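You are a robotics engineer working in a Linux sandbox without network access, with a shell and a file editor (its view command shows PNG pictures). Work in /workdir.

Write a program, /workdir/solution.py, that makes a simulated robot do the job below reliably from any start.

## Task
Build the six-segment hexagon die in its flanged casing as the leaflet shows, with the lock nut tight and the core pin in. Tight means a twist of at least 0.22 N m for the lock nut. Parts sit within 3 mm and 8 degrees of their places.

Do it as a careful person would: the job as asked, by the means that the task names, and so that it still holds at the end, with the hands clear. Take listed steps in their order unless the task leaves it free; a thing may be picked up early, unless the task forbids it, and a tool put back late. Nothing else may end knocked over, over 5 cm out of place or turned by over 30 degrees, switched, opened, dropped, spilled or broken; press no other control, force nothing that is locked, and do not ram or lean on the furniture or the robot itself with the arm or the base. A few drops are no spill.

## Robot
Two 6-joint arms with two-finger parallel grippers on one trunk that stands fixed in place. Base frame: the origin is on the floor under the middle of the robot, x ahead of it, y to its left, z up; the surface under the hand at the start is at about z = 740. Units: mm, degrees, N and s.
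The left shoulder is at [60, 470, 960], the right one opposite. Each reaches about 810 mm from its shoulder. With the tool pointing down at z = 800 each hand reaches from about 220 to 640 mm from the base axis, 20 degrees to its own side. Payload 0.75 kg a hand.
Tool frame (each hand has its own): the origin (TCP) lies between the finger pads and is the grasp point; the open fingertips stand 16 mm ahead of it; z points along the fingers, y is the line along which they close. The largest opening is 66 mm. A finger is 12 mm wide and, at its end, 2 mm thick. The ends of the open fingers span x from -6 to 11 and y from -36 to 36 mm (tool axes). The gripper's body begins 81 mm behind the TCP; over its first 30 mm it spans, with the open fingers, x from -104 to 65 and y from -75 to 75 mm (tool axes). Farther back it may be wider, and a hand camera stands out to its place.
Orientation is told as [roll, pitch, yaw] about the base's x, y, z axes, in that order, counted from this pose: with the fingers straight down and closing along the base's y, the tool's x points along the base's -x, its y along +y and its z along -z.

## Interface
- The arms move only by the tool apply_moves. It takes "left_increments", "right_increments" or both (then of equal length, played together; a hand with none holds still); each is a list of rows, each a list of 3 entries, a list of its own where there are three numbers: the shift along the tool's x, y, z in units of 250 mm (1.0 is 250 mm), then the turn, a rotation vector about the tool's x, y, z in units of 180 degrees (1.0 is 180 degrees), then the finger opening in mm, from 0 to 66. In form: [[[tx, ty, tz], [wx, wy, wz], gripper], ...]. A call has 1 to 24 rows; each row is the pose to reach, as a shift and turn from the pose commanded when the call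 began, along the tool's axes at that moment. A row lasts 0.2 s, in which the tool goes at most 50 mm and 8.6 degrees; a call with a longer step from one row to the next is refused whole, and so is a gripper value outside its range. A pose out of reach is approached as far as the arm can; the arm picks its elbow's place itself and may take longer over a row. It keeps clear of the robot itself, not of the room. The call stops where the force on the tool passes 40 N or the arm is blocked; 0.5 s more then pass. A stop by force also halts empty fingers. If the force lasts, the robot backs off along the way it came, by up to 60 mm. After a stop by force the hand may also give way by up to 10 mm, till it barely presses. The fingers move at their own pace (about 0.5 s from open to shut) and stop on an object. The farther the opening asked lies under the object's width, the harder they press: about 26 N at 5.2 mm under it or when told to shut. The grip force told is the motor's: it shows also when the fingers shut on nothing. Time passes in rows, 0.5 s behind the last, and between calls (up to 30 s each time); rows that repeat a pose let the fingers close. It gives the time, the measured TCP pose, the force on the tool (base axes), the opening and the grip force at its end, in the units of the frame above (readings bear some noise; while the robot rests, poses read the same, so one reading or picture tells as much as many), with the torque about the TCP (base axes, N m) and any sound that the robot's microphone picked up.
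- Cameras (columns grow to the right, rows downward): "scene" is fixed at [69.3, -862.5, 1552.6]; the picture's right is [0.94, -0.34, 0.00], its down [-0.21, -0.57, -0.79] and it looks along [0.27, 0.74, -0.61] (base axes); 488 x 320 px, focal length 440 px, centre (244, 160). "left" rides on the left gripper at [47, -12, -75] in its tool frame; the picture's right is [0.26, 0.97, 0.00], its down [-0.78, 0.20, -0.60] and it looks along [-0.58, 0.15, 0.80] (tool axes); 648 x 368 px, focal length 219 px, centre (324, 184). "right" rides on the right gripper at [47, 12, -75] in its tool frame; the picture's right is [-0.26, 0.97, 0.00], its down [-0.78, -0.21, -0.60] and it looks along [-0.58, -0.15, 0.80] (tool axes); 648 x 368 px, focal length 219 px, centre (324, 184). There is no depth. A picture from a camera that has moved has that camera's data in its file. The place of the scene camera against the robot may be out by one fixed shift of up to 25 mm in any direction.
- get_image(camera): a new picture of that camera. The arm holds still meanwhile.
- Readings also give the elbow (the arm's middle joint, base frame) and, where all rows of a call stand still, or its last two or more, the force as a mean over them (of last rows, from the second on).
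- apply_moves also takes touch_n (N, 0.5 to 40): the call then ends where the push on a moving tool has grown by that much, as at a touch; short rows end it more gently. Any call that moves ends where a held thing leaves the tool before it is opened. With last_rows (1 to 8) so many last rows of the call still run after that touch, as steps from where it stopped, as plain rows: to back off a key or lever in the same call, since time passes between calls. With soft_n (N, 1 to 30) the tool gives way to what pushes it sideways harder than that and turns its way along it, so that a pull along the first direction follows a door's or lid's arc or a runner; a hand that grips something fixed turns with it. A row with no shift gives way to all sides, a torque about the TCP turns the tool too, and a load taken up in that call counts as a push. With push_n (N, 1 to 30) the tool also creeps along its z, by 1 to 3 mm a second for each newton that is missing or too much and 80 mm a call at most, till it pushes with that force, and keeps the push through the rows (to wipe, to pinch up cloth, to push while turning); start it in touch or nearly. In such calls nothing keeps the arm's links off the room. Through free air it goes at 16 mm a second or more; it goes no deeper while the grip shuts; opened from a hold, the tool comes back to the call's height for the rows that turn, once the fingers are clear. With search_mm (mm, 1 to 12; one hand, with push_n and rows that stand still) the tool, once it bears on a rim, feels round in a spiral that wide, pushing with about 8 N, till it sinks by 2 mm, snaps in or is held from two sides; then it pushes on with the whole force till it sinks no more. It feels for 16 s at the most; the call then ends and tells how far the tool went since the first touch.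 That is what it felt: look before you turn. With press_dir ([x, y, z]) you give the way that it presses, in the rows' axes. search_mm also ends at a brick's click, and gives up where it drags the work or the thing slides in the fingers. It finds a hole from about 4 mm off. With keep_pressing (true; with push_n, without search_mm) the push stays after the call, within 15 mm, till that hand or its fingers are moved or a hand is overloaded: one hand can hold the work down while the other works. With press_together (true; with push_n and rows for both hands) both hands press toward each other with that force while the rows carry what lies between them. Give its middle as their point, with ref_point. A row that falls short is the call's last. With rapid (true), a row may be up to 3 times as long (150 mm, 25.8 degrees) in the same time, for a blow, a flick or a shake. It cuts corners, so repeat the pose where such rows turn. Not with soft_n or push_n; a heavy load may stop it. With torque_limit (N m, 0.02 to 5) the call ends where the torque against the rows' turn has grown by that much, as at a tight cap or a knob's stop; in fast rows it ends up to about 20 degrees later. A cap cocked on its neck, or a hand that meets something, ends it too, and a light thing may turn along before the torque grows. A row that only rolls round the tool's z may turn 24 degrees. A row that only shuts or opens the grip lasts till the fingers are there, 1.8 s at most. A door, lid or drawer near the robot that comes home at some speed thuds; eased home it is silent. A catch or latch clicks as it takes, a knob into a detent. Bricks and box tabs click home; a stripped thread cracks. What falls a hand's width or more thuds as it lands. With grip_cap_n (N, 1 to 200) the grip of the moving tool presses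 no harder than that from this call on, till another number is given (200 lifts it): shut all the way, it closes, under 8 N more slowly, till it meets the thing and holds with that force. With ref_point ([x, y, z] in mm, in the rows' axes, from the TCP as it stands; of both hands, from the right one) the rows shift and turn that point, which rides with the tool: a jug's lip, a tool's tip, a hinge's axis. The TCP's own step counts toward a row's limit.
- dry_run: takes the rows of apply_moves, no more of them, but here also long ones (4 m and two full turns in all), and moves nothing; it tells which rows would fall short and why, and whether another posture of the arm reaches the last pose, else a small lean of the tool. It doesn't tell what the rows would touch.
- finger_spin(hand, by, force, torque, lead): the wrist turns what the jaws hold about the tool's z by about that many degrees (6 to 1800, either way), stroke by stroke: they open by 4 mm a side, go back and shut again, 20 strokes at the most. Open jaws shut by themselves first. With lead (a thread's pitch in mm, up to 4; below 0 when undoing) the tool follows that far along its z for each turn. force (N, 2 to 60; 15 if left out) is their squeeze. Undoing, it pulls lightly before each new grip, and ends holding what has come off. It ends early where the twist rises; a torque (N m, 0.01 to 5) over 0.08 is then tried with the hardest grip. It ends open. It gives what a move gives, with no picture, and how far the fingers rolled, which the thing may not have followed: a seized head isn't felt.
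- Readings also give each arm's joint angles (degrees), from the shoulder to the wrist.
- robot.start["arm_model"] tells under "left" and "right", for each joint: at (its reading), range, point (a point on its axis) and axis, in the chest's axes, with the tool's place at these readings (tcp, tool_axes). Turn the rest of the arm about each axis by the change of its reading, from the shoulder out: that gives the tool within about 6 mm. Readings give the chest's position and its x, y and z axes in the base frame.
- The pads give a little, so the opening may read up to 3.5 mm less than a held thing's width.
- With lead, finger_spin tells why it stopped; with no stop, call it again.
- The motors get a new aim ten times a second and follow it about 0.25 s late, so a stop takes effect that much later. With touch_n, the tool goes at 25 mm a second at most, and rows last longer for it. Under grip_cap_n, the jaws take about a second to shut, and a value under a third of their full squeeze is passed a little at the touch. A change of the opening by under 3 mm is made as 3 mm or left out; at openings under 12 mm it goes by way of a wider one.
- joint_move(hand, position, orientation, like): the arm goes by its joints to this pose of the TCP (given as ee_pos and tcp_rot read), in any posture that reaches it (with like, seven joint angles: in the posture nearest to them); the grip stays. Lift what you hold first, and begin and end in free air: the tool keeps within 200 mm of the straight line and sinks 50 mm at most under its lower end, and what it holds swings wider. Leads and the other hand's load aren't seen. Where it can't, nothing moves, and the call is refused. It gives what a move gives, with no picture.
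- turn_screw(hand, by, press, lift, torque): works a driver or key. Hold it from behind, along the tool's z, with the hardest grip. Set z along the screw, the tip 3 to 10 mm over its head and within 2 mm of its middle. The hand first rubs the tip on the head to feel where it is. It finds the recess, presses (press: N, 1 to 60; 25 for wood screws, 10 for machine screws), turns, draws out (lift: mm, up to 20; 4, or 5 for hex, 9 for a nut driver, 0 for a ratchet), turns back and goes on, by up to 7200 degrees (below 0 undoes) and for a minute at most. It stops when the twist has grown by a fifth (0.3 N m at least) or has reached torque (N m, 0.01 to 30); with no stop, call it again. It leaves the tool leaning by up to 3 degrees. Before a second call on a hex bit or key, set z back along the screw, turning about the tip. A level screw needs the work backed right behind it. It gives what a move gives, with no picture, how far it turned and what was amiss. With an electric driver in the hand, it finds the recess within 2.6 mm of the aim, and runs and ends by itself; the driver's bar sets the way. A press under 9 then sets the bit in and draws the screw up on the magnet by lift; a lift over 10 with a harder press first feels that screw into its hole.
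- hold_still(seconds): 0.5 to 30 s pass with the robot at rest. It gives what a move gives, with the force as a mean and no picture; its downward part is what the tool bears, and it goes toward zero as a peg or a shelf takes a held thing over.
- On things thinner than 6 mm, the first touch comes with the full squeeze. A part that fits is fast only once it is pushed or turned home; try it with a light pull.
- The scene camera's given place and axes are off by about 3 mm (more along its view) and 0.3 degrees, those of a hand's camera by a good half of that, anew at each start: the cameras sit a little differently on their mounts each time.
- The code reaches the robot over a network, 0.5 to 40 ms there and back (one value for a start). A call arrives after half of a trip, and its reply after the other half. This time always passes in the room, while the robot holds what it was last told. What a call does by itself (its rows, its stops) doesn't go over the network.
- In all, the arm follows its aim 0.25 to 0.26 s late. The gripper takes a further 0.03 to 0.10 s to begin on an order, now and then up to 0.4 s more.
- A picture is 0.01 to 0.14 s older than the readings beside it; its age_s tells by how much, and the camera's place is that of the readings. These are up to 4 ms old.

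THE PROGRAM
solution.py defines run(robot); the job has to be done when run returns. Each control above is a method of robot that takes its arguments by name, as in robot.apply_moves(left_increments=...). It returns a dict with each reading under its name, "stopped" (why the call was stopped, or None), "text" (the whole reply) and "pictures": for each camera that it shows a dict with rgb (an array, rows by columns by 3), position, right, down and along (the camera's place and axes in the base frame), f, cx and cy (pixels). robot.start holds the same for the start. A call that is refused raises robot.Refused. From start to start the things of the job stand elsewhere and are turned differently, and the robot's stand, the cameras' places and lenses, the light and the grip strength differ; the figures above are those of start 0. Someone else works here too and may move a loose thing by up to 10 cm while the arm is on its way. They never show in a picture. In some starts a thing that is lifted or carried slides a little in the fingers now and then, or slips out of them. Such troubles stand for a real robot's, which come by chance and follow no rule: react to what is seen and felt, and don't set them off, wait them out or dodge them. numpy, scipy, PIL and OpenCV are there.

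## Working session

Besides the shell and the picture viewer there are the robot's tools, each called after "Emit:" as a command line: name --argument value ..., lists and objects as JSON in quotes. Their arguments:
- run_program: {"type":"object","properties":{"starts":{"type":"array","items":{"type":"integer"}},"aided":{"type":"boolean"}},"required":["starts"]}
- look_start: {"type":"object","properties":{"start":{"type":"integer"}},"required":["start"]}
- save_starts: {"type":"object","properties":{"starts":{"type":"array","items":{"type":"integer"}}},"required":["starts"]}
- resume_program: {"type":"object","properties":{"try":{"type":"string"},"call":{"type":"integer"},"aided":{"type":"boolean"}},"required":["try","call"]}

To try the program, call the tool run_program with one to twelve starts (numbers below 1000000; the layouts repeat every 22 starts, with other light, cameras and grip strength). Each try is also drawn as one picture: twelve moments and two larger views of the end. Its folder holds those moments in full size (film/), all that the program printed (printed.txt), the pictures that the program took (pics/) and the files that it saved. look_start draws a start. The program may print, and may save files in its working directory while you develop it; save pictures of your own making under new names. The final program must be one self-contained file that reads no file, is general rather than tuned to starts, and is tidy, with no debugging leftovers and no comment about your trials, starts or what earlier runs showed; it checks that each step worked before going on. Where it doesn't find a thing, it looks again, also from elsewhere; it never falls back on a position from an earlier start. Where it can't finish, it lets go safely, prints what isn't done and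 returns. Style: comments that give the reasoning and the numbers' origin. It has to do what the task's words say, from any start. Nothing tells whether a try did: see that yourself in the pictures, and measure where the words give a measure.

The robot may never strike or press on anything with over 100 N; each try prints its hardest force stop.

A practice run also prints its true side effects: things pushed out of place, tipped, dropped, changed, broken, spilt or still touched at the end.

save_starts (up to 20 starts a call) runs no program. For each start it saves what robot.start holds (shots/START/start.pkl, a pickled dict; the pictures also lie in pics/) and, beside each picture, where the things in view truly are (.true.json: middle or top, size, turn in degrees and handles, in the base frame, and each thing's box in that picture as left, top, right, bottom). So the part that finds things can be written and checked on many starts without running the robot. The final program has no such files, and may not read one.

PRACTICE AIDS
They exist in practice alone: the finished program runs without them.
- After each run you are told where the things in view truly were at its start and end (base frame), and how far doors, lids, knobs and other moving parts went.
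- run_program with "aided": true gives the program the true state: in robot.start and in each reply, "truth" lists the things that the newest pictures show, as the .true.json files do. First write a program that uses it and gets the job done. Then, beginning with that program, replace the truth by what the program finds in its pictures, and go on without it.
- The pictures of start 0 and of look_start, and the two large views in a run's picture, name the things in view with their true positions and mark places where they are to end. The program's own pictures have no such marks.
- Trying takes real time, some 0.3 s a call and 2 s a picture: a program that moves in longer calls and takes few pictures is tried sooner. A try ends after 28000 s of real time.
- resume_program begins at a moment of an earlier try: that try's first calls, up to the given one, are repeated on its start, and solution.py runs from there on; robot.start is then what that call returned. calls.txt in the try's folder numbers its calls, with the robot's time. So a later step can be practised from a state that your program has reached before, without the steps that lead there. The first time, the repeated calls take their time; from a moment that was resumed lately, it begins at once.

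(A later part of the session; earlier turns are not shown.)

Emit:
run_program --starts '[22,23,24,25,26,27,29,30,31,32,34,37]' --aided true

```text
start 22: the program ran to its end; ended at 869 s after 503 calls; force stops 0; side effects: none; picture: runs/022_start22/film.png
truly, at the start (base frame, mm): flanged casing middle [333.0, -122.0, 757.0], turned 169.0 degrees; hex ejector middle [540.0, 58.0, 759.0], turned 121.0 degrees; carbide segment middle [384.0, -45.0, 754.0], turned 35.0 degrees; carbide segment middle [460.0, 226.0, 754.0], turned -21.0 degrees; carbide segment middle [518.0, 276.0, 754.0], turned 130.0 degrees; carbide segment middle [551.0, 22.0, 754.0], turned 65.0 degrees; carbide segment middle [336.0, -6.0, 754.0], turned -152.0 degrees; carbide segment middle [453.0, 38.0, 754.0], turned 98.0 degrees; clamp ring middle [400.0, 194.0, 748.0], turned -173.0 degrees; core pin middle [556.0, -133.0, 779.0], turned -100.0 degrees; lock nut middle [428.0, -212.0, 755.0], turned 102.0 degrees; pin block middle [559.0, -112.0, 753.0], turned -100.0 degrees; keeper disc middle [390.0, 475.0, 748.0], turned -75.0 degrees; leaflet middle [730.0, -10.0, 873.0], turned -93.0 degrees; thumb nut middle [285.0, 500.0, 748.0], turned -90.0 degrees
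truly, at the end (base frame, mm): flanged casing middle [310.0, -15.0, 757.0], turned 140.0 degrees; hex ejector middle [310.0, -14.0, 767.0], turned 80.0 degrees; carbide segment middle [298.0, -19.0, 776.0], turned -160.0 degrees; carbide segment middle [322.0, -10.0, 776.0], turned 20.0 degrees; carbide segment middle [312.0, -2.0, 776.0], turned 80.0 degrees; carbide segment middle [308.0, -27.0, 776.0], turned -100.0 degrees; carbide segment middle [300.0, -6.0, 776.0], turned 140.0 degrees; carbide segment middle [319.0, -23.0, 776.0], turned -40.0 degrees; clamp ring middle [310.0, -15.0, 782.0], turned 140.0 degrees; core pin middle [310.0, -14.0, 781.0], turned -115.0 degrees; lock nut middle [310.0, -15.0, 781.0], turned -25.0 degrees; keeper disc middle [390.0, 475.0, 748.0], turned -75.0 degrees; pin block middle [558.0, -113.0, 753.0], turned -102.0 degrees; leaflet middle [730.0, -10.0, 873.0], turned -93.0 degrees
Trouble: out of the left arm's reach
The die is built; the nut bore 0.37 N m.
calls 503 real 1071 cpu 49 {'joint': (14, 9), 'apply': (397, 882), 'get_i': (92, 91)}

start 23: the program ran to its end; ended at 817 s after 473 calls; force stops 0; side effects: none; picture: runs/022_start23/film.png
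truly, at the start (base frame, mm): flanged casing middle [300.0, -90.0, 757.0], turned -22.0 degrees; hex ejector middle [465.0, -338.0, 759.0], turned -146.0 degrees; carbide segment middle [386.0, -155.0, 754.0], turned -82.0 degrees; carbide segment middle [270.0, 152.0, 754.0], turned 65.0 degrees; carbide segment middle [381.0, 140.0, 754.0], turned -172.0 degrees; carbide segment middle [473.0, 167.0, 754.0], turned -91.0 degrees; carbide segment middle [616.0, -126.0, 754.0], turned -23.0 degrees; carbide segment middle [395.0, 93.0, 754.0], turned 77.0 degrees; clamp ring middle [259.0, -248.0, 748.0], turned 107.0 degrees; core pin middle [490.0, -199.0, 779.0], turned -93.0 degrees; lock nut middle [416.0, 7.0, 755.0], turned 113.0 degrees; pin block middle [491.0, -178.0, 753.0], turned -93.0 degrees; blue piercing punch middle [510.0, 321.0, 779.0], turned -90.0 degrees; yellow hexagon punch middle [510.0, 365.0, 778.0], turned -90.0 degrees; keeper disc middle [390.0, 375.0, 748.0], turned -75.0 degrees; punch stand middle [510.0, 365.0, 752.0], turned -90.0 degrees
truly, at the end (base frame, mm): flanged casing middle [298.0, -15.0, 757.0], turned -41.0 degrees; hex ejector middle [298.0, -15.0, 767.0], turned -100.0 degrees; carbide segment middle [308.0, -23.0, 776.0], turned -41.0 degrees; carbide segment middle [301.0, -3.0, 776.0], turned 80.0 degrees; carbide segment middle [289.0, -7.0, 776.0], turned 139.0 degrees; carbide segment middle [286.0, -19.0, 776.0], turned -160.0 degrees; carbide segment middle [296.0, -28.0, 776.0], turned -100.0 degrees; carbide segment middle [310.0, -11.0, 776.0], turned 20.0 degrees; core pin middle [298.0, -15.0, 781.0], turned -88.0 degrees; lock nut middle [298.0, -15.0, 781.0], turned 17.0 degrees; keeper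 disc middle [390.0, 375.0, 748.0], turned -75.0 degrees; pin block middle [490.0, -179.0, 753.0], turned -95.0 degrees; red upsetting punch middle [510.0, 409.0, 779.0], turned -90.0 degrees; yellow hexagon punch middle [510.0, 365.0, 778.0], turned -90.0 degrees; blue piercing punch middle [510.0, 321.0, 779.0], turned -90.0 degrees; punch stand middle [510.0, 365.0, 752.0], turned -90.0 degrees
Trouble: the ring is not where it was
The die is built; the nut bore 0.39 N m.
calls 473 real 1051 cpu 73 {'joint': (14, 9), 'apply': (368, 785), 'get_i': (91, 88)}

start 24: the program ran to its end; ended at 1848 s after 886 calls; force stops 1, the hardest at 40 N; side effects: none; picture: runs/022_start24/film.png
truly, at the start (base frame, mm): flanged casing middle [509.0, 43.0, 757.0], turned -76.0 degrees; hex ejector middle [467.0, -167.0, 759.0], turned -66.0 degrees; carbide segment middle [353.0, 124.0, 754.0], turned 9.0 degrees; carbide segment middle [454.0, 192.0, 754.0], turned 100.0 degrees; carbide segment middle [429.0, 82.0, 754.0], turned -157.0 degrees; carbide segment middle [642.0, 87.0, 754.0], turned 148.0 degrees; carbide segment middle [530.0, 163.0, 754.0], turned 133.0 degrees; carbide segment middle [434.0, -11.0, 754.0], turned 137.0 degrees; clamp ring middle [603.0, -162.0, 748.0], turned 72.0 degrees; core pin middle [611.0, -87.0, 779.0], turned -91.0 degrees; lock nut middle [470.0, -108.0, 755.0], turned -1.0 degrees
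truly, at the end (base frame, mm): flanged casing middle [473.0, 123.0, 757.0], turned -76.0 degrees; hex ejector middle [466.0, 131.0, 773.0], turned -5.0 degrees; carbide segment middle [353.0, 124.0, 754.0], turned 9.0 degrees; carbide segment middle [454.0, 192.0, 754.0], turned 100.0 degrees; carbide segment middle [429.0, 82.0, 754.0], turned -157.0 degrees; carbide segment middle [642.0, 87.0, 754.0], turned 148.0 degrees; carbide segment middle [530.0, 163.0, 754.0], turned 133.0 degrees; carbide segment middle [434.0, -11.0, 754.0], turned 137.0 degrees; clamp ring middle [603.0, -162.0, 748.0], turned 72.0 degrees; core pin middle [611.0, -87.0, 779.0], turned -91.0 degrees; lock nut middle [470.0, -108.0, 755.0], turned -1.0 degrees; thumb nut middle [335.0, 550.0, 748.0], turned -90.0 degrees; keeper disc middle [440.0, 525.0, 748.0], turned -75.0 degrees; pin block middle [611.0, -66.0, 753.0], turned -91.0 degrees; blue piercing punch middle [560.0, 471.0, 779.0], turned -90.0 degrees; yellow hexagon punch middle [560.0, 515.0, 778.0], turned -90.0 degrees
Trouble: the left arm's move ended early (stopped in row 5 (left hand): the force on the tool passed its limit at 40 N (the readings are from after the stop); the commanded pose is now the measured one)
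Trouble: the ejector has slipped out
Trouble: can't find the ejector
Trouble: can't find the ejector
Trouble: can't find the ejector
Trouble: can't find the ejector
Not done: ejector, segment, ring, nut, tight nut, pin
calls 886 real 2138 cpu 500 {'joint': (4, 3), 'apply': (609, 1263), 'get_i': (273, 221)}

start 25: the program ran to its end; ended at 896 s after 527 calls; force stops 0; side effects: none; picture: runs/022_start25/film.png
truly, at the start (base frame, mm): flanged casing middle [466.0, 270.0, 757.0], turned 159.0 degrees; hex ejector middle [464.0, -76.0, 759.0], turned -7.0 degrees; carbide segment middle [402.0, 65.0, 754.0], turned 76.0 degrees; carbide segment middle [447.0, 90.0, 754.0], turned 114.0 degrees; carbide segment middle [442.0, 46.0, 754.0], turned -82.0 degrees; carbide segment middle [496.0, 434.0, 754.0], turned 15.0 degrees; carbide segment middle [444.0, 130.0, 754.0], turned -168.0 degrees; carbide segment middle [616.0, 167.0, 754.0], turned 72.0 degrees; clamp ring middle [373.0, -44.0, 748.0], turned -4.0 degrees; core pin middle [575.0, -97.0, 779.0], turned -75.0 degrees; lock nut middle [525.0, 125.0, 755.0], turned 79.0 degrees; blue piercing punch middle [560.0, 521.0, 779.0], turned -90.0 degrees; yellow hexagon punch middle [560.0, 565.0, 778.0], turned -90.0 degrees; keeper disc middle [440.0, 575.0, 748.0], turned -75.0 degrees; pin block middle [569.0, -76.0, 753.0], turned -75.0 degrees; thumb nut middle [335.0, 600.0, 748.0], turned -90.0 degrees
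truly, at the end (base frame, mm): flanged casing middle [352.0, 10.0, 757.0], turned 119.0 degrees; hex ejector middle [352.0, 9.0, 767.0], turned -60.0 degrees; carbide segment middle [346.0, 20.0, 776.0], turned 119.0 degrees; carbide segment middle [358.0, 20.0, 776.0], turned 60.0 degrees; carbide segment middle [345.0, -2.0, 776.0], turned -121.0 degrees; carbide segment middle [364.0, 9.0, 776.0], turned -1.0 degrees; carbide segment middle [339.0, 9.0, 776.0], turned 179.0 degrees; carbide segment middle [358.0, -2.0, 776.0], turned -61.0 degrees; core pin middle [352.0, 9.0, 781.0], turned -44.0 degrees; lock nut middle [352.0, 10.0, 781.0], turned -52.0 degrees; pin block middle [568.0, -77.0, 753.0], turned -76.0 degrees; thumb nut middle [335.0, 600.0, 748.0], turned -90.0 degrees; keeper disc middle [440.0, 575.0, 748.0], turned -75.0 degrees; blue piercing punch middle [560.0, 521.0, 779.0], turned -90.0 degrees; yellow hexagon punch middle [560.0, 565.0, 778.0], turned -90.0 degrees; punch stand middle [560.0, 565.0, 752.0], turned -90.0 degrees
The die is built; the nut bore 0.37 N m.
calls 527 real 1239 cpu 92 {'joint': (16, 9), 'apply': (418, 888), 'get_i': (93, 91)}

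start 26: the program ran to its end; ended at 1019 s after 597 calls; force stops 0; side effects: none; picture: runs/022_start26/film.png
truly, at the start (base frame, mm): flanged casing middle [412.0, 99.0, 757.0], turned 22.0 degrees; hex ejector middle [348.0, 7.0, 759.0], turned 42.0 degrees; carbide segment middle [467.0, -3.0, 754.0], turned 7.0 degrees; carbide segment middle [475.0, -81.0, 754.0], turned -70.0 degrees; carbide segment middle [493.0, 271.0, 754.0], turned 162.0 degrees; carbide segment middle [501.0, -35.0, 754.0], turned -105.0 degrees; carbide segment middle [555.0, 141.0, 754.0], turned 90.0 degrees; carbide segment middle [528.0, 28.0, 754.0], turned -94.0 degrees; clamp ring middle [423.0, 274.0, 748.0], turned -134.0 degrees; core pin middle [631.0, -103.0, 779.0], turned -105.0 degrees; lock nut middle [314.0, -89.0, 755.0], turned 128.0 degrees; pin block middle [636.0, -83.0, 753.0], turned -105.0 degrees; blue piercing punch middle [560.0, 471.0, 779.0], turned -90.0 degrees; thumb nut middle [335.0, 550.0, 748.0], turned -90.0 degrees; keeper disc middle [440.0, 525.0, 748.0], turned -75.0 degrees; yellow hexagon punch middle [560.0, 515.0, 778.0], turned -90.0 degrees
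truly, at the end (base frame, mm): flanged casing middle [357.0, 8.0, 757.0], turned -66.0 degrees; hex ejector middle [357.0, 8.0, 767.0], turned -66.0 degrees; carbide segment middle [349.0, -1.0, 776.0], turned -126.0 degrees; carbide segment middle [344.0, 10.0, 776.0], turned 174.0 degrees; carbide segment middle [351.0, 20.0, 776.0], turned 115.0 degrees; carbide segment middle [362.0, -3.0, 776.0], turned -66.0 degrees; carbide segment middle [364.0, 19.0, 776.0], turned 55.0 degrees; carbide segment middle [369.0, 7.0, 776.0], turned -5.0 degrees; core pin middle [357.0, 8.0, 781.0], turned -91.0 degrees; lock nut middle [357.0, 8.0, 781.0], turned -29.0 degrees; thumb nut middle [335.0, 550.0, 748.0], turned -90.0 degrees; keeper disc middle [440.0, 525.0, 748.0], turned -75.0 degrees; pin block middle [636.0, -83.0, 753.0], turned -105.0 degrees; blue piercing punch middle [560.0, 471.0, 779.0], turned -90.0 degrees; yellow hexagon punch middle [560.0, 515.0, 778.0], turned -90.0 degrees; red upsetting punch middle [560.0, 559.0, 779.0], turned -90.0 degrees
The die is built; the nut bore 0.31 N m.
calls 597 real 1328 cpu 83 {'joint': (21, 13), 'apply': (473, 1005), 'get_i': (103, 94)}

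start 27: the program ran to its end; ended at 277 s after 147 calls; force stops 0; side effects: none; picture: runs/022_start27/film.png
truly, at the start (base frame, mm): flanged casing middle [496.0, 108.0, 757.0], turned 79.0 degrees; hex ejector middle [624.0, -37.0, 759.0], turned 75.0 degrees; carbide segment middle [598.0, 193.0, 754.0], turned -144.0 degrees; carbide segment middle [285.0, 338.0, 754.0], turned 173.0 degrees; carbide segment middle [438.0, 259.0, 754.0], turned -152.0 degrees; carbide segment middle [362.0, 78.0, 754.0], turned -140.0 degrees; carbide segment middle [406.0, 47.0, 754.0], turned 173.0 degrees; carbide segment middle [427.0, 149.0, 754.0], turned 81.0 degrees; clamp ring middle [548.0, -6.0, 748.0], turned -27.0 degrees; core pin middle [631.0, -116.0, 779.0], turned -84.0 degrees; lock nut middle [369.0, -141.0, 755.0], turned 0.0 degrees; blue piercing punch middle [560.0, 471.0, 779.0], turned -90.0 degrees; keeper disc middle [440.0, 525.0, 748.0], turned -75.0 degrees; thumb nut middle [335.0, 550.0, 748.0], turned -90.0 degrees; yellow hexagon punch middle [560.0, 515.0, 778.0], turned -90.0 degrees; punch stand middle [560.0, 515.0, 752.0], turned -90.0 degrees
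truly, at the end (base frame, mm): flanged casing middle [502.0, 173.0, 757.0], turned 78.0 degrees; hex ejector middle [624.0, -37.0, 759.0], turned 75.0 degrees; carbide segment middle [598.0, 193.0, 754.0], turned -144.0 degrees; carbide segment middle [285.0, 338.0, 754.0], turned 173.0 degrees; carbide segment middle [438.0, 259.0, 754.0], turned -152.0 degrees; carbide segment middle [406.0, 47.0, 754.0], turned 173.0 degrees; carbide segment middle [427.0, 149.0, 754.0], turned 81.0 degrees; clamp ring middle [548.0, -6.0, 748.0], turned -27.0 degrees; core pin middle [632.0, -116.0, 779.0], turned -85.0 degrees; lock nut middle [369.0, -141.0, 755.0], turned 0.0 degrees; pin block middle [630.0, -95.0, 753.0], turned -85.0 degrees; keeper disc middle [440.0, 525.0, 748.0], turned -75.0 degrees; leaflet middle [781.0, 199.0, 873.0], turned -89.0 degrees; blue piercing punch middle [560.0, 471.0, 779.0], turned -90.0 degrees; yellow hexagon punch middle [560.0, 515.0, 778.0], turned -90.0 degrees; red upsetting punch middle [560.0, 559.0, 779.0], turned -90.0 degrees
Trouble: the fingers did not get round the ejector
Trouble: the fingers did not get round the ejector
Trouble: the fingers did not get round the ejector
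Trouble: the fingers did not get round the ejector
Trouble: the fingers did not get round the ejector
Trouble: the fingers did not get round the ejector
Not done: ejector, segment, ring, nut, tight nut, pin
calls 147 real 428 cpu 47 {'joint': (2, 1), 'apply': (112, 223), 'get_i': (33, 33)}

start 29: the program ran to its end; ended at 985 s after 568 calls; force stops 0; side effects: none; picture: runs/022_start29/film.png
truly, at the start (base frame, mm): flanged casing middle [455.0, -133.0, 757.0], turned -119.0 degrees; hex ejector middle [486.0, 4.0, 759.0], turned 109.0 degrees; carbide segment middle [555.0, -3.0, 754.0], turned -149.0 degrees; carbide segment middle [647.0, 92.0, 754.0], turned 164.0 degrees; carbide segment middle [293.0, 6.0, 754.0], turned -162.0 degrees; carbide segment middle [350.0, 144.0, 754.0], turned 61.0 degrees; carbide segment middle [604.0, -122.0, 754.0], turned -11.0 degrees; carbide segment middle [550.0, 36.0, 754.0], turned -136.0 degrees; clamp ring middle [393.0, 1.0, 748.0], turned -148.0 degrees; core pin middle [566.0, -266.0, 779.0], turned -81.0 degrees; lock nut middle [357.0, -234.0, 755.0], turned -99.0 degrees; pin block middle [563.0, -246.0, 753.0], turned -81.0 degrees
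truly, at the end (base frame, mm): flanged casing middle [461.0, -127.0, 757.0], turned -139.0 degrees; hex ejector middle [461.0, -127.0, 767.0], turned 101.0 degrees; carbide segment middle [449.0, -123.0, 776.0], turned 162.0 degrees; carbide segment middle [473.0, -131.0, 776.0], turned -19.0 degrees; carbide segment middle [459.0, -114.0, 776.0], turned 101.0 degrees; carbide segment middle [464.0, -139.0, 776.0], turned -79.0 degrees; carbide segment middle [452.0, -135.0, 776.0], turned -139.0 degrees; clamp ring middle [461.0, -127.0, 782.0], turned -139.0 degrees; core pin middle [461.0, -127.0, 781.0], turned -97.0 degrees; lock nut middle [461.0, -127.0, 781.0], turned 158.0 degrees; pin block middle [562.0, -246.0, 753.0], turned -82.0 degrees; cassette base middle [465.0, 580.0, 769.0], turned -90.0 degrees; blue piercing punch middle [560.0, 371.0, 779.0], turned -90.0 degrees; leaflet middle [797.0, 27.0, 873.0], turned -82.0 degrees; punch stand middle [560.0, 415.0, 752.0], turned -90.0 degrees
The die is built; the nut bore 0.34 N m.
calls 568 real 1224 cpu 75 {'joint': (14, 11), 'apply': (455, 928), 'get_i': (99, 93)}

start 30: the program ran to its end; ended at 1107 s after 634 calls; force stops 0; side effects: none; picture: runs/022_start30/film.png
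truly, at the start (base frame, mm): flanged casing middle [513.0, 59.0, 757.0], turned 161.0 degrees; hex ejector middle [332.0, -240.0, 759.0], turned 27.0 degrees; carbide segment middle [306.0, 189.0, 754.0], turned -144.0 degrees; carbide segment middle [388.0, 233.0, 754.0], turned 166.0 degrees; carbide segment middle [338.0, 29.0, 754.0], turned -75.0 degrees; carbide segment middle [431.0, -33.0, 754.0], turned -102.0 degrees; carbide segment middle [421.0, 26.0, 754.0], turned -14.0 degrees; carbide segment middle [396.0, 146.0, 754.0], turned 38.0 degrees; clamp ring middle [566.0, 193.0, 748.0], turned 107.0 degrees; core pin middle [565.0, -152.0, 779.0], turned -114.0 degrees; lock nut middle [368.0, -129.0, 755.0], turned -177.0 degrees; blue piercing punch middle [510.0, 421.0, 779.0], turned -90.0 degrees; yellow hexagon punch middle [510.0, 465.0, 778.0], turned -90.0 degrees; pin block middle [574.0, -133.0, 753.0], turned -114.0 degrees; keeper disc middle [390.0, 475.0, 748.0], turned -75.0 degrees; punch stand middle [510.0, 465.0, 752.0], turned -90.0 degrees
truly, at the end (base frame, mm): flanged casing middle [330.0, 22.0, 757.0], turned 148.0 degrees; hex ejector middle [330.0, 22.0, 767.0], turned 87.0 degrees; carbide segment middle [319.0, 29.0, 776.0], turned 147.0 degrees; carbide segment middle [318.0, 16.0, 776.0], turned -153.0 degrees; carbide segment middle [329.0, 9.0, 776.0], turned -93.0 degrees; carbide segment middle [340.0, 15.0, 776.0], turned -33.0 degrees; carbide segment middle [341.0, 28.0, 776.0], turned 27.0 degrees; carbide segment middle [330.0, 35.0, 776.0], turned 87.0 degrees; clamp ring middle [330.0, 22.0, 782.0], turned 27.0 degrees; core pin middle [330.0, 22.0, 781.0], turned -134.0 degrees; lock nut middle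 [330.0, 22.0, 781.0], turned 69.0 degrees; thumb nut middle [285.0, 500.0, 748.0], turned -90.0 degrees; keeper disc middle [390.0, 475.0, 748.0], turned -75.0 degrees; blue piercing punch middle [510.0, 421.0, 779.0], turned -90.0 degrees; yellow hexagon punch middle [510.0, 465.0, 778.0], turned -90.0 degrees; red upsetting punch middle [510.0, 509.0, 779.0], turned -90.0 degrees
Trouble: the ejector does not go in
The die is built; the nut bore 0.30 N m.
calls 634 real 1344 cpu 57 {'joint': (14, 9), 'apply': (511, 1107), 'get_i': (109, 101)}

start 31: the program ran to its end; ended at 142 s after 64 calls; force stops 0; side effects: none; picture: runs/022_start31/film.png
truly, at the start (base frame, mm): flanged casing middle [323.0, 59.0, 757.0], turned 94.0 degrees; hex ejector middle [641.0, 28.0, 759.0], turned -46.0 degrees; carbide segment middle [558.0, 292.0, 754.0], turned 176.0 degrees; carbide segment middle [523.0, -160.0, 754.0], turned 18.0 degrees; carbide segment middle [430.0, -151.0, 754.0], turned 139.0 degrees; carbide segment middle [402.0, 196.0, 754.0], turned -176.0 degrees; carbide segment middle [415.0, -38.0, 754.0], turned 36.0 degrees; carbide segment middle [489.0, 124.0, 754.0], turned -101.0 degrees; clamp ring middle [364.0, -260.0, 748.0], turned 79.0 degrees; core pin middle [601.0, -202.0, 779.0], turned -106.0 degrees; lock nut middle [526.0, -29.0, 755.0], turned 43.0 degrees; pin block middle [607.0, -182.0, 753.0], turned -106.0 degrees; blue piercing punch middle [560.0, 371.0, 779.0], turned -90.0 degrees
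truly, at the end (base frame, mm): flanged casing middle [323.0, 59.0, 757.0], turned 94.0 degrees; hex ejector middle [641.0, 28.0, 759.0], turned -46.0 degrees; carbide segment middle [558.0, 292.0, 754.0], turned 176.0 degrees; carbide segment middle [402.0, 196.0, 754.0], turned -176.0 degrees; carbide segment middle [415.0, -38.0, 754.0], turned 36.0 degrees; carbide segment middle [489.0, 124.0, 754.0], turned -101.0 degrees; clamp ring middle [364.0, -260.0, 748.0], turned 79.0 degrees; core pin middle [601.0, -202.0, 779.0], turned -106.0 degrees; lock nut middle [526.0, -29.0, 755.0], turned 43.0 degrees; leaflet middle [775.0, -38.0, 873.0], turned -89.0 degrees; blue piercing punch middle [560.0, 371.0, 779.0], turned -90.0 degrees; pin block middle [607.0, -182.0, 753.0], turned -106.0 degrees; punch stand middle [560.0, 415.0, 752.0], turned -90.0 degrees; keeper disc middle [440.0, 425.0, 748.0], turned -75.0 degrees
Trouble: out of the left arm's reach
Trouble: out of the left arm's reach
Trouble: out of the left arm's reach
Trouble: out of the left arm's reach
Trouble: out of the left arm's reach
Trouble: out of the left arm's reach
Not done: ejector, segment, ring, nut, tight nut, pin
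calls 64 real 382 cpu 68 {'joint': (2, 2), 'apply': (44, 123), 'get_i': (18, 24)}

start 32: the program ran to its end; ended at 1142 s after 656 calls; force stops 0; side effects: none; picture: runs/022_start32/film.png
truly, at the start (base frame, mm): flanged casing middle [447.0, 75.0, 757.0], turned -90.0 degrees; hex ejector middle [587.0, 0.0, 759.0], turned 132.0 degrees; carbide segment middle [613.0, 305.0, 754.0], turned 47.0 degrees; carbide segment middle [296.0, 285.0, 754.0], turned -109.0 degrees; carbide segment middle [452.0, 305.0, 754.0], turned -131.0 degrees; carbide segment middle [552.0, -8.0, 754.0], turned 159.0 degrees; carbide segment middle [605.0, 128.0, 754.0], turned -114.0 degrees; carbide segment middle [551.0, 171.0, 754.0], turned 10.0 degrees; clamp ring middle [346.0, 106.0, 748.0], turned 77.0 degrees; core pin middle [646.0, -62.0, 779.0], turned -94.0 degrees; lock nut middle [443.0, -45.0, 755.0], turned -111.0 degrees; blue piercing punch middle [560.0, 471.0, 779.0], turned -90.0 degrees; keeper disc middle [440.0, 525.0, 748.0], turned -75.0 degrees; thumb nut middle [335.0, 550.0, 748.0], turned -90.0 degrees; yellow hexagon punch middle [560.0, 515.0, 778.0], turned -90.0 degrees; punch stand middle [560.0, 515.0, 752.0], turned -90.0 degrees
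truly, at the end (base frame, mm): flanged casing middle [348.0, 6.0, 757.0], turned -130.0 degrees; hex ejector middle [348.0, 6.0, 767.0], turned 170.0 degrees; carbide segment middle [352.0, -6.0, 776.0], turned -70.0 degrees; carbide segment middle [340.0, -4.0, 776.0], turned -130.0 degrees; carbide segment middle [336.0, 8.0, 776.0], turned 170.0 degrees; carbide segment middle [361.0, 3.0, 776.0], turned -10.0 degrees; carbide segment middle [356.0, 15.0, 776.0], turned 50.0 degrees; carbide segment middle [344.0, 18.0, 776.0], turned 110.0 degrees; core pin middle [348.0, 5.0, 781.0], turned -37.0 degrees; lock nut middle [348.0, 6.0, 781.0], turned -152.0 degrees; thumb nut middle [335.0, 550.0, 748.0], turned -90.0 degrees; keeper disc middle [440.0, 525.0, 748.0], turned -75.0 degrees; blue piercing punch middle [560.0, 471.0, 779.0], turned -90.0 degrees; pin block middle [647.0, -41.0, 753.0], turned -94.0 degrees; yellow hexagon punch middle [560.0, 515.0, 778.0], turned -90.0 degrees; red upsetting punch middle [560.0, 559.0, 779.0], turned -90.0 degrees
Trouble: the left arm's move ended early (stopped in row 6 (left hand): the held thing left the tool; the commanded pose is now the measured one)
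Trouble: the left arm's move ended early (stopped in row 7 (left hand): the held thing left the tool; the commanded pose is now the measured one)
The die is built; the nut bore 0.36 N m.
calls 656 real 1435 cpu 113 {'joint': (20, 12), 'apply': (519, 1053), 'get_i': (117, 108)}

start 34: the program ran to its end; ended at 940 s after 551 calls; force stops 0; side effects: none; picture: runs/022_start34/film.png
truly, at the start (base frame, mm): flanged casing middle [476.0, 84.0, 757.0], turned 105.0 degrees; hex ejector middle [306.0, -341.0, 759.0], turned -75.0 degrees; carbide segment middle [608.0, -94.0, 754.0], turned 86.0 degrees; carbide segment middle [505.0, -30.0, 754.0], turned -38.0 degrees; carbide segment middle [296.0, 92.0, 754.0], turned -151.0 degrees; carbide segment middle [443.0, -147.0, 754.0], turned 29.0 degrees; carbide segment middle [580.0, -39.0, 754.0], turned -128.0 degrees; carbide segment middle [397.0, -9.0, 754.0], turned -178.0 degrees; clamp ring middle [422.0, -249.0, 748.0], turned 23.0 degrees; core pin middle [573.0, -321.0, 779.0], turned -79.0 degrees; lock nut middle [363.0, -108.0, 755.0], turned -126.0 degrees; blue piercing punch middle [560.0, 271.0, 779.0], turned -90.0 degrees; keeper disc middle [440.0, 325.0, 748.0], turned -75.0 degrees; thumb nut middle [335.0, 350.0, 748.0], turned -90.0 degrees; yellow hexagon punch middle [560.0, 315.0, 778.0], turned -90.0 degrees; punch stand middle [560.0, 315.0, 752.0], turned -90.0 degrees
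truly, at the end (base frame, mm): flanged casing middle [331.0, 5.0, 757.0], turned 89.0 degrees; hex ejector middle [331.0, 5.0, 767.0], turned -32.0 degrees; carbide segment middle [332.0, 17.0, 776.0], turned 88.0 degrees; carbide segment middle [342.0, -2.0, 776.0], turned -32.0 degrees; carbide segment middle [320.0, 11.0, 776.0], turned 149.0 degrees; carbide segment middle [331.0, -8.0, 776.0], turned -92.0 degrees; carbide segment middle [342.0, 10.0, 776.0], turned 28.0 degrees; carbide segment middle [320.0, -2.0, 776.0], turned -151.0 degrees; core pin middle [332.0, 5.0, 781.0], turned -5.0 degrees; lock nut middle [331.0, 5.0, 781.0], turned -169.0 degrees; thumb nut middle [335.0, 350.0, 748.0], turned -90.0 degrees; cassette base middle [465.0, 480.0, 769.0], turned -90.0 degrees; keeper disc middle [440.0, 325.0, 748.0], turned -75.0 degrees; red upsetting punch middle [560.0, 359.0, 779.0], turned -90.0 degrees; yellow hexagon punch middle [560.0, 315.0, 778.0], turned -90.0 degrees; blue piercing punch middle [560.0, 271.0, 779.0], turned -90.0 degrees
Trouble: out of the right arm's reach
The die is built; the nut bore 0.33 N m.
calls 551 real 1122 cpu 52 {'joint': (14, 9), 'apply': (437, 922), 'get_i': (100, 99)}

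start 37: the program ran to its end; ended at 831 s after 473 calls; force stops 0; side effects: none; picture: runs/022_start37/film.png
truly, at the start (base frame, mm): flanged casing middle [521.0, 161.0, 757.0], turned -122.0 degrees; hex ejector middle [396.0, -159.0, 759.0], turned 54.0 degrees; carbide segment middle [454.0, 67.0, 754.0], turned 73.0 degrees; carbide segment middle [424.0, 115.0, 754.0], turned -82.0 degrees; carbide segment middle [374.0, -20.0, 754.0], turned -29.0 degrees; carbide segment middle [406.0, 456.0, 754.0], turned 21.0 degrees; carbide segment middle [287.0, 189.0, 754.0], turned -142.0 degrees; carbide segment middle [338.0, 116.0, 754.0], turned -155.0 degrees; clamp ring middle [262.0, -52.0, 748.0], turned -33.0 degrees; core pin middle [525.0, -38.0, 779.0], turned -112.0 degrees; lock nut middle [354.0, -88.0, 755.0], turned -62.0 degrees; pin block middle [533.0, -19.0, 753.0], turned -112.0 degrees
truly, at the end (base frame, mm): flanged casing middle [331.0, 20.0, 757.0], turned -143.0 degrees; hex ejector middle [331.0, 20.0, 767.0], turned 37.0 degrees; carbide segment middle [341.0, 27.0, 776.0], turned 37.0 degrees; carbide segment middle [320.0, 25.0, 776.0], turned 157.0 degrees; carbide segment middle [343.0, 15.0, 776.0], turned -23.0 degrees; carbide segment middle [330.0, 32.0, 776.0], turned 97.0 degrees; carbide segment middle [333.0, 7.0, 776.0], turned -83.0 degrees; carbide segment middle [321.0, 12.0, 776.0], turned -143.0 degrees; clamp ring middle [331.0, 19.0, 782.0], turned -23.0 degrees; core pin middle [331.0, 20.0, 781.0], turned -105.0 degrees; lock nut middle [331.0, 20.0, 781.0], turned -163.0 degrees; pin block middle [533.0, -19.0, 753.0], turned -113.0 degrees; thumb nut middle [285.0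, 600.0, 748.0], turned -90.0 degrees; blue piercing punch middle [510.0, 521.0, 779.0], turned -90.0 degrees; yellow hexagon punch middle [510.0, 565.0, 778.0], turned -90.0 degrees; punch stand middle [510.0, 565.0, 752.0], turned -90.0 degrees
The die is built; the nut bore 0.36 N m.
calls 473 real 1153 cpu 99 {'joint': (14, 9), 'apply': (373, 820), 'get_i': (86, 78)}
```

```bash
cd /workdir && wc -l src/*.py && cat src/10_base.py src/20_arm.py
```

```text
   112 src/10_base.py
   225 src/20_arm.py
   112 src/30_shapes.py
   163 src/40_view.py
   270 src/50_scene.py
   137 src/55_search.py
    91 src/60_grips.py
   240 src/70_bench.py
   197 src/80_hands.py
   509 src/90_job.py
  2056 total
"""Builds the six-segment hexagon die: casing, ejector, segments, clamp ring, lock nut, core pin.

Units are mm and degrees; poses are 4 x 4 matrices, in the base frame unless said otherwise.
"""
import copy
import functools

import cv2
import numpy as np
from scipy.ndimage import maximum_filter
from scipy.optimize import least_squares
from scipy.spatial import ConvexHull
from scipy.spatial.transform import Rotation

TABLE = 740.0                       # height of the bench, from the robot's description
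UP = np.array([0.0, 0.0, 1.0])
DOWN = np.diag([-1.0, 1.0, -1.0])   # the tool's axes at roll = pitch = yaw = 0
RAD = np.pi / 180
norm = np.linalg.norm


class Trouble(Exception):
    """A step did not work; the caller may try it again."""


# ---------------------------------------------------------------------------- geometry

def rot(vector):
    return Rotation.from_rotvec(np.asarray(vector, float) * RAD).as_matrix()


def rotvec(R):
    return Rotation.from_matrix(R).as_rotvec() / RAD


def about(axis, angle):
    """Turn about the x, y or z axis (0, 1, 2), for one angle or many."""
    c, s = np.cos(angle * RAD), np.sin(angle * RAD)
    i, j = (axis + 1) % 3, (axis + 2) % 3
    R = np.zeros(np.shape(angle) + (3, 3))
    R[..., axis, axis], R[..., i, i], R[..., i, j], R[..., j, i], R[..., j, j] = 1, c, -s, s, c
    return R


def pose(p=(0, 0, 0), R=None):
    T = np.eye(4)
    T[:3, 3] = p
    if R is not None:
        T[:3, :3] = R
    return T


def inverse(T):
    return pose(-T[:3, :3].T @ T[:3, 3], T[:3, :3].T)


def apply(T, points):
    return np.asarray(points, float) @ T[:3, :3].T + T[:3, 3]


def step_pose(x):
    """The pose of a shift x[:3] and a rotation vector x[3:]."""
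    return pose(x[:3], rot(x[3:]))


def pose_step(T):
    return np.r_[T[:3, 3], rotvec(T[:3, :3])]


def raised(T, height):
    return pose(height * UP) @ T


def wrap(angle, period=360.0):
    return (angle + period / 2) % period - period / 2


def heading(vector):
    return np.arctan2(vector[..., 1], vector[..., 0]) / RAD


def off_line(points, a, b):
    """The level distance of points from the line between a and b; any of the three may be many."""
    p, line = (points - a)[..., :2], (b - a)[..., :2]
    share = np.clip((p * line).sum(-1) / ((line * line).sum(-1) + 1e-9), 0, 1)
    return norm(p - share[..., None] * line, axis=-1)


def grid(low, high, step):
    """Shifts over a level rectangle."""
    x, y = np.meshgrid(np.arange(low[0], high[0] + 1e-6, step), np.arange(low[1], high[1] + 1e-6, step), indexing="ij")
    return np.stack([x, y, 0 * x], -1)


def outline_of(points):
    return ConvexHull(points[:, :2]).equations


def inside(outline, points):
    """How far inside a convex outline these points lie, seen from above."""
    return -(points[..., :2] @ outline[:, :2].T + outline[:, 2]).max(-1)


def lies(T):
    return bool(abs(T[2, 2]) < .7)


def tool_axes(yaw, lean=0.0):
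    """Fingers down and turned by yaw; lean swings them about their closing line, ahead if positive."""
    return about(2, yaw) @ about(1, -lean) @ DOWN


# ---------------------------------------------------------------------------- the arms

LINK_TO_TOOL = np.array([[0.0, 0, 1], [0, 1, 0], [-1, 0, 0]])
UPPER_ARM_KINK = 11.31              # the elbow stands 60 mm ahead of the 300 mm upper arm
# How far the true arm may differ from its readings (one standard deviation): six joint offsets,
# the shoulder's shift and tilt, two link lengths, the droop of three joints per metre of lever,
# and the hand's shift and turn.
ARM_SPREAD = np.array([2, 2, 2, 4, 3, 2, 6, 6, 6, .4, .4, 2, 2, 1.5, 1.5, 1, 2, 2, 2, .3, .3, .3])
# Joint friction as a dead band, measured by rocking the joints: its half width, how far gravity
# shifts its middle per metre of lever, and the scatter of a joint's resting place.
SLACK = np.array([.3, .85, .25, .12, .12, .3])
SAG = np.array([0, 2.3, 2.2, 0, 0, 0])
SCATTER = np.array([.1, .15, .25, .12, .22, .12])


class Arm:
    """One arm: its kinematics, what has been learned about their errors, and its moves.

    Joint friction acts as a dead band: a joint comes to rest `slack` short of its aim, around
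    a `sag` that gravity sets. Every aim is corrected for both, and each free move refines them.
    """

    def __init__(self, robot, name):
        self.robot, self.name = robot, name
        self.side = 1 if name == "left" else -1
        model = robot.start["arm_model"][name]
        points = np.array(model["point"])
        self.shoulder = points[1] + robot.start["chest position"]
        self.links = (norm(points[3] - points[1]), norm(points[5] - points[3]),
                      norm(model["tcp"] - points[5]))
        self.limits = np.array(model["range"])[[0, 1, 3, 4, 5, 6]]
        self.errors, self.wobble = np.zeros(len(ARM_SPREAD)), np.zeros(6)
        self.slack, self.extra_sag = SLACK.copy(), np.zeros(6)
        self.doubt = np.array([np.diag([.1 + s / 7, k / 3]) ** 2 for s, k in zip(SAG, SLACK)])     # of those two
        self.grip, self.held = 66.0, None
        self.q = np.array(model["at"])[[0, 1, 3, 4, 5, 6]] * [-self.side, 1, 1, -self.side, 1, -self.side]
        self.read(robot.start)
        self.aim = self.q.copy()
        camera = robot.start["pictures"][name]
        self.mount = inverse(self.forward(self.q)) @ camera_pose(camera)

    # -- kinematics; the left arm's mirrored joints are counted like the right arm's

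    def forward(self, q, stretch=(0, 0)):
        upper, fore, hand = self.links
        a, b = (q[1] + UPPER_ARM_KINK) * RAD, (q[1] + q[2]) * RAD
        upper, fore = upper + stretch[0], fore + stretch[1]
        waist = about(2, q[0])
        wrist = waist @ [upper * np.sin(a) + fore * np.sin(b), 0, upper * np.cos(a) + fore * np.cos(b)]
        R = waist @ about(1, q[1] + q[2] - 90) @ about(0, q[3]) @ about(1, q[4]) @ about(0, q[5])
        return pose(self.shoulder + wrist + hand * R[:, 0], R @ LINK_TO_TOOL)

    def solve(self, T, stretch=(0, 0)):
        """Joint angles for a pose or many, elbow up; beyond reach the arm just points there."""
        upper, fore, hand = self.links + np.r_[stretch, 0]
        w = T[..., :3, 3] - hand * T[..., :3, 2] - self.shoulder
        bend = np.arccos(np.clip(((w * w).sum(-1) - upper ** 2 - fore ** 2) / (2 * upper * fore), -1, 1))
        a = np.arctan2(norm(w[..., :2], axis=-1), w[..., 2]) - np.arctan2(fore * np.sin(bend), upper + fore * np.cos(bend))
        R = about(1, 90 - (a + bend) / RAD) @ about(2, -heading(w)) @ T[..., :3, :3] @ LINK_TO_TOOL.T
        wrist = (np.arctan2(R[..., 1, 0], -R[..., 2, 0]), np.arccos(np.clip(R[..., 0, 0], -1, 1)),
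                 np.arctan2(R[..., 0, 1], R[..., 0, 2]))
        return np.stack([heading(w) * RAD, a, bend, *wrist], -1) / RAD + [0, -UPPER_ARM_KINK, UPPER_ARM_KINK, 0, 0, 0]

    def levers(self, q):
        """How far the tool stands out from the joints that bear it, in metres."""
        upper, fore, hand = np.sin(np.array([q[..., 1] + UPPER_ARM_KINK, q[..., 1] + q[..., 2], q[..., [1, 2, 4]].sum(-1)]) * RAD)
        a, b, c = upper * self.links[0], fore * self.links[1], hand * self.links[2]
        return np.stack([0 * a, a + b + c, b + c, 0 * a, c, 0 * a], -1) / 1000

    def sag(self, q):
        return SAG * self.levers(q) + self.extra_sag

    def flaws(self, errors=None, wobble=None):
        """The errors, as the shoulder's step, joint offsets, droops, longer links and the hand's step."""
        e = self.errors if errors is None else errors
        tilt = about(0, e[9]) @ about(1, e[10])
        hand = e[16:22] + (self.wobble if wobble is None else wobble)
        return (pose(self.shoulder + e[6:9] - tilt @ self.shoulder, tilt), e[:6], np.array([0, e[13], e[14], 0, e[15], 0]),
                e[11:13], pose(hand[:3], about(0, hand[3]) @ about(1, hand[4]) @ about(2, hand[5])))

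    def true_pose(self, q=None, errors=None, wobble=None):
        """Where the tool truly is at these joint readings."""
        q = self.q if q is None else q
        shoulder, offsets, droops, longer, hand = self.flaws(errors, wobble)
        return shoulder @ self.forward(q + offsets + droops * self.levers(q), longer) @ hand

    def readings(self, T):
        """The joint readings at which the tool truly is at T, and the strain: the distance from the
        shoulder to the wrist, which is infinite where the joints can't go."""
        shoulder, offsets, droops, longer, hand = self.flaws()
        q = bent = self.solve(inverse(shoulder) @ T @ inverse(hand), longer)
        for _ in range(3):
            q = bent - offsets - droops * self.levers(q)
        bend = np.maximum(np.minimum(q, bent)[..., 2] - UPPER_ARM_KINK, 0) * RAD
        strain = np.hypot(self.links[0] + self.links[1] * np.cos(bend), self.links[1] * np.sin(bend))
        inside = (q > self.limits[:, 0] + 5) & (q < self.limits[:, 1] - [5, 2, 5, 5, 5, 5])
        return q, np.where(inside.all(-1) & (q[..., 4] > 12), strain, np.inf)

    def joints_for(self, T, spare=2.0):
        """Those readings, or None if T can't be reached with so much to spare."""
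        q, strain = self.readings(T)
        return q if strain < self.links[0] + self.links[1] - spare else None

    # -- moves

    def read(self, reply):
        self.reply = reply
        R = Rotation.from_euler("xyz", reply[self.name + "_tcp_rot"], degrees=True).as_matrix() @ DOWN
        q = self.solve(pose(reply[self.name + "_ee_pos"], R))
        self.q = self.q + wrap(q - self.q)
        self.q[5] = -self.side * reply[self.name + "_joint angles"][6] + wrap(
            q[5] + self.side * reply[self.name + "_joint angles"][6])
        self.opening = reply[self.name + "_opening"]

    def resync(self):
        """Give the arm a known aim again, where it stands; needed after a call that changed the aim."""
        self.aim = self.q - self.sag(self.q)
        T = self.forward(self.aim)
        angles = Rotation.from_matrix(T[:3, :3] @ DOWN).as_euler("xyz", degrees=True)
        try:
            self.read(self.robot.joint_move(hand=self.name, position=T[:3, 3].tolist(), orientation=angles.tolist()))
        except self.robot.Refused:
            pass                    # The aim is then off by the dead band at most, which `sag` takes up.

    def send(self, aims, **options):
        """Play these joint aims, one to a row; a step too long for a row is split."""
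        poses, last = [], self.aim
        for aim in aims:
            step = pose_step(inverse(self.forward(last)) @ self.forward(aim))
            n = int(max(norm(step[:3]) / 46, norm(step[3:]) / 8.2)) + 1
            poses += [self.forward(last + (aim - last) * (k + 1) / n) for k in range(n)]
            last = aim
        origin = self.forward(self.aim)
        for i in range(0, len(poses), 20):      # 20 rows turn by less than half a circle
            steps = [pose_step(inverse(origin) @ T) for T in poses[i:i + 20]]
            rows = [[(s[:3] / 250).tolist(), (s[3:] / 180).tolist(), float(self.grip)] for s in steps]
            reply = self.robot.apply_moves(**{self.name + "_increments": rows}, **options)
            self.read(reply)
            origin = poses[i + len(rows) - 1]
            if reply["stopped"] or "short by" in reply["text"]:
                self.resync()
                raise Trouble("the %s arm's move ended early (%s)" % (self.name, reply["stopped"] or "fell short"))
        self.aim = last

    def follow(self, path, free=True):
        """Lead the joints through these readings, each aim set beyond its dead band.

        The last aim lies in the middle of the band, so that the joints don't creep on. `free`
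        says that the tool touches nothing, so that what is missing at the end is the joints' own doing.
        """
        start, last, way, aims = self.q, self.q, np.zeros(6), []
        for q in path:
            moving = np.abs(q - last) > .02
            way = np.where(moving, np.sign(q - last), way)
            last = np.where(moving, q, last)
            aims.append(last - self.sag(last) + way * self.slack)
        self.send(aims + [aims[-1], last - self.sag(last)])
        self.doubt[:, 0, 0] += (.02 + .03 * SAG) ** 2 * (.3 + norm((last - start)[:5]) / 5)
        for j in np.flatnonzero(free & (way != 0) & (np.abs(self.q - start) > .1)):
            h = np.array([1, -way[j]])      # a Kalman filter for the joint's sag and slack
            gain = self.doubt[j] @ h / (h @ self.doubt[j] @ h + SCATTER[j] ** 2)
            self.doubt[j] -= np.outer(gain, h @ self.doubt[j])
            self.extra_sag[j] += gain[0] * (self.q - last)[j]
            self.slack[j] = np.clip(self.slack[j] + gain[1] * (self.q - last)[j], .03, 2)

    def line(self, start, goal, speed=200.0):
        """Joint readings, one to a row, for a straight move that eases out so that the joints don't coast."""
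        A, B = self.forward(start), self.forward(goal)
        swing = np.arccos(np.clip(A[:3, 2] @ B[:3, 2], -1, 1)) / RAD
        roll = abs((goal - start) @ [-1, 0, 0, 0, 0, 1])
        rows = max(norm(B[:3, 3] - A[:3, 3]) / (.2 * speed), np.hypot(swing, roll) / 7.5)
        n = 3
        while True:
            pace = np.minimum(np.minimum(.5 * np.arange(1, n + 1), 12 / speed * np.arange(n, 0, -1) ** 2), 1)
            if pace.sum() >= rows:
                break
            n += 1
        path = []
        for f in np.cumsum(pace) / pace.sum():
            # The roll is led as a joint, so it never takes the way through its end stop.
            z = (1 - f) * A[:3, 2] + f * B[:3, 2]
            z /= norm(z)
            y = np.cross(z, [1, 0, 0]) if abs(z[0]) < .8 else np.cross(z, [0, 1, 0])
            y /= norm(y)
            q = self.solve(pose((1 - f) * A[:3, 3] + f * B[:3, 3], np.c_[np.cross(y, z), y, z]))
            q[5] = (1 - f) * start[5] + f * goal[5]
            path.append(q)
        return path

    def move(self, T, speed=200.0, free=True):
        """Go straight to the true pose T."""
        goal = self.joints_for(T)
        if goal is None:
            raise Trouble("out of the %s arm's reach" % self.name)
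        self.follow(self.line(self.q, goal, speed), free)

    def miss(self, T):
        """The shift and turn that lead from the tool's true pose to T."""
        now = self.true_pose()
        return np.r_[T[:3, 3] - now[:3, 3], rotvec(T[:3, :3] @ now[:3, :3].T)]

    def settle(self, T, within=1.0, tries=3, free=True):
        """Creep closer to T. Every move scatters by about a millimetre, so it may take a few."""
        for k in range(tries):
            miss, enough = self.miss(T), within * (1 + k / 5)
            if norm(miss[:2]) < enough and abs(miss[2]) < 1.3 * enough and norm(miss[3:]) < .6 + enough / 2:
                return
            self.move(T, 30, free)

    def fingers(self, opening):
        self.grip = opening
        self.send([self.aim] * 4)

    def roll(self, by, rate, **options):
        """Turns the wrist by `rate` degrees a row; still rows before that let a push build up.
        Gives the torque against tightening at the end, or None after a stop. The aim is lost."""
        angles = np.sign(by) * np.clip((np.arange(round(abs(by) / rate) + 5) - 2) * rate, 0, abs(by))
        rows = [[[0, 0, 0], [0, 0, float(angle) / 180], float(self.grip)] for angle in angles]
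        self.read(self.robot.apply_moves(**{self.name + "_increments": rows}, **options))
        return None if self.reply["stopped"] else self.reply[self.name + "_torque"][2]


def camera_pose(picture):
    axes = np.c_[picture["right"], picture["down"], picture["along"]]
    return pose(picture["position"], Rotation.from_matrix(axes).as_matrix())
```

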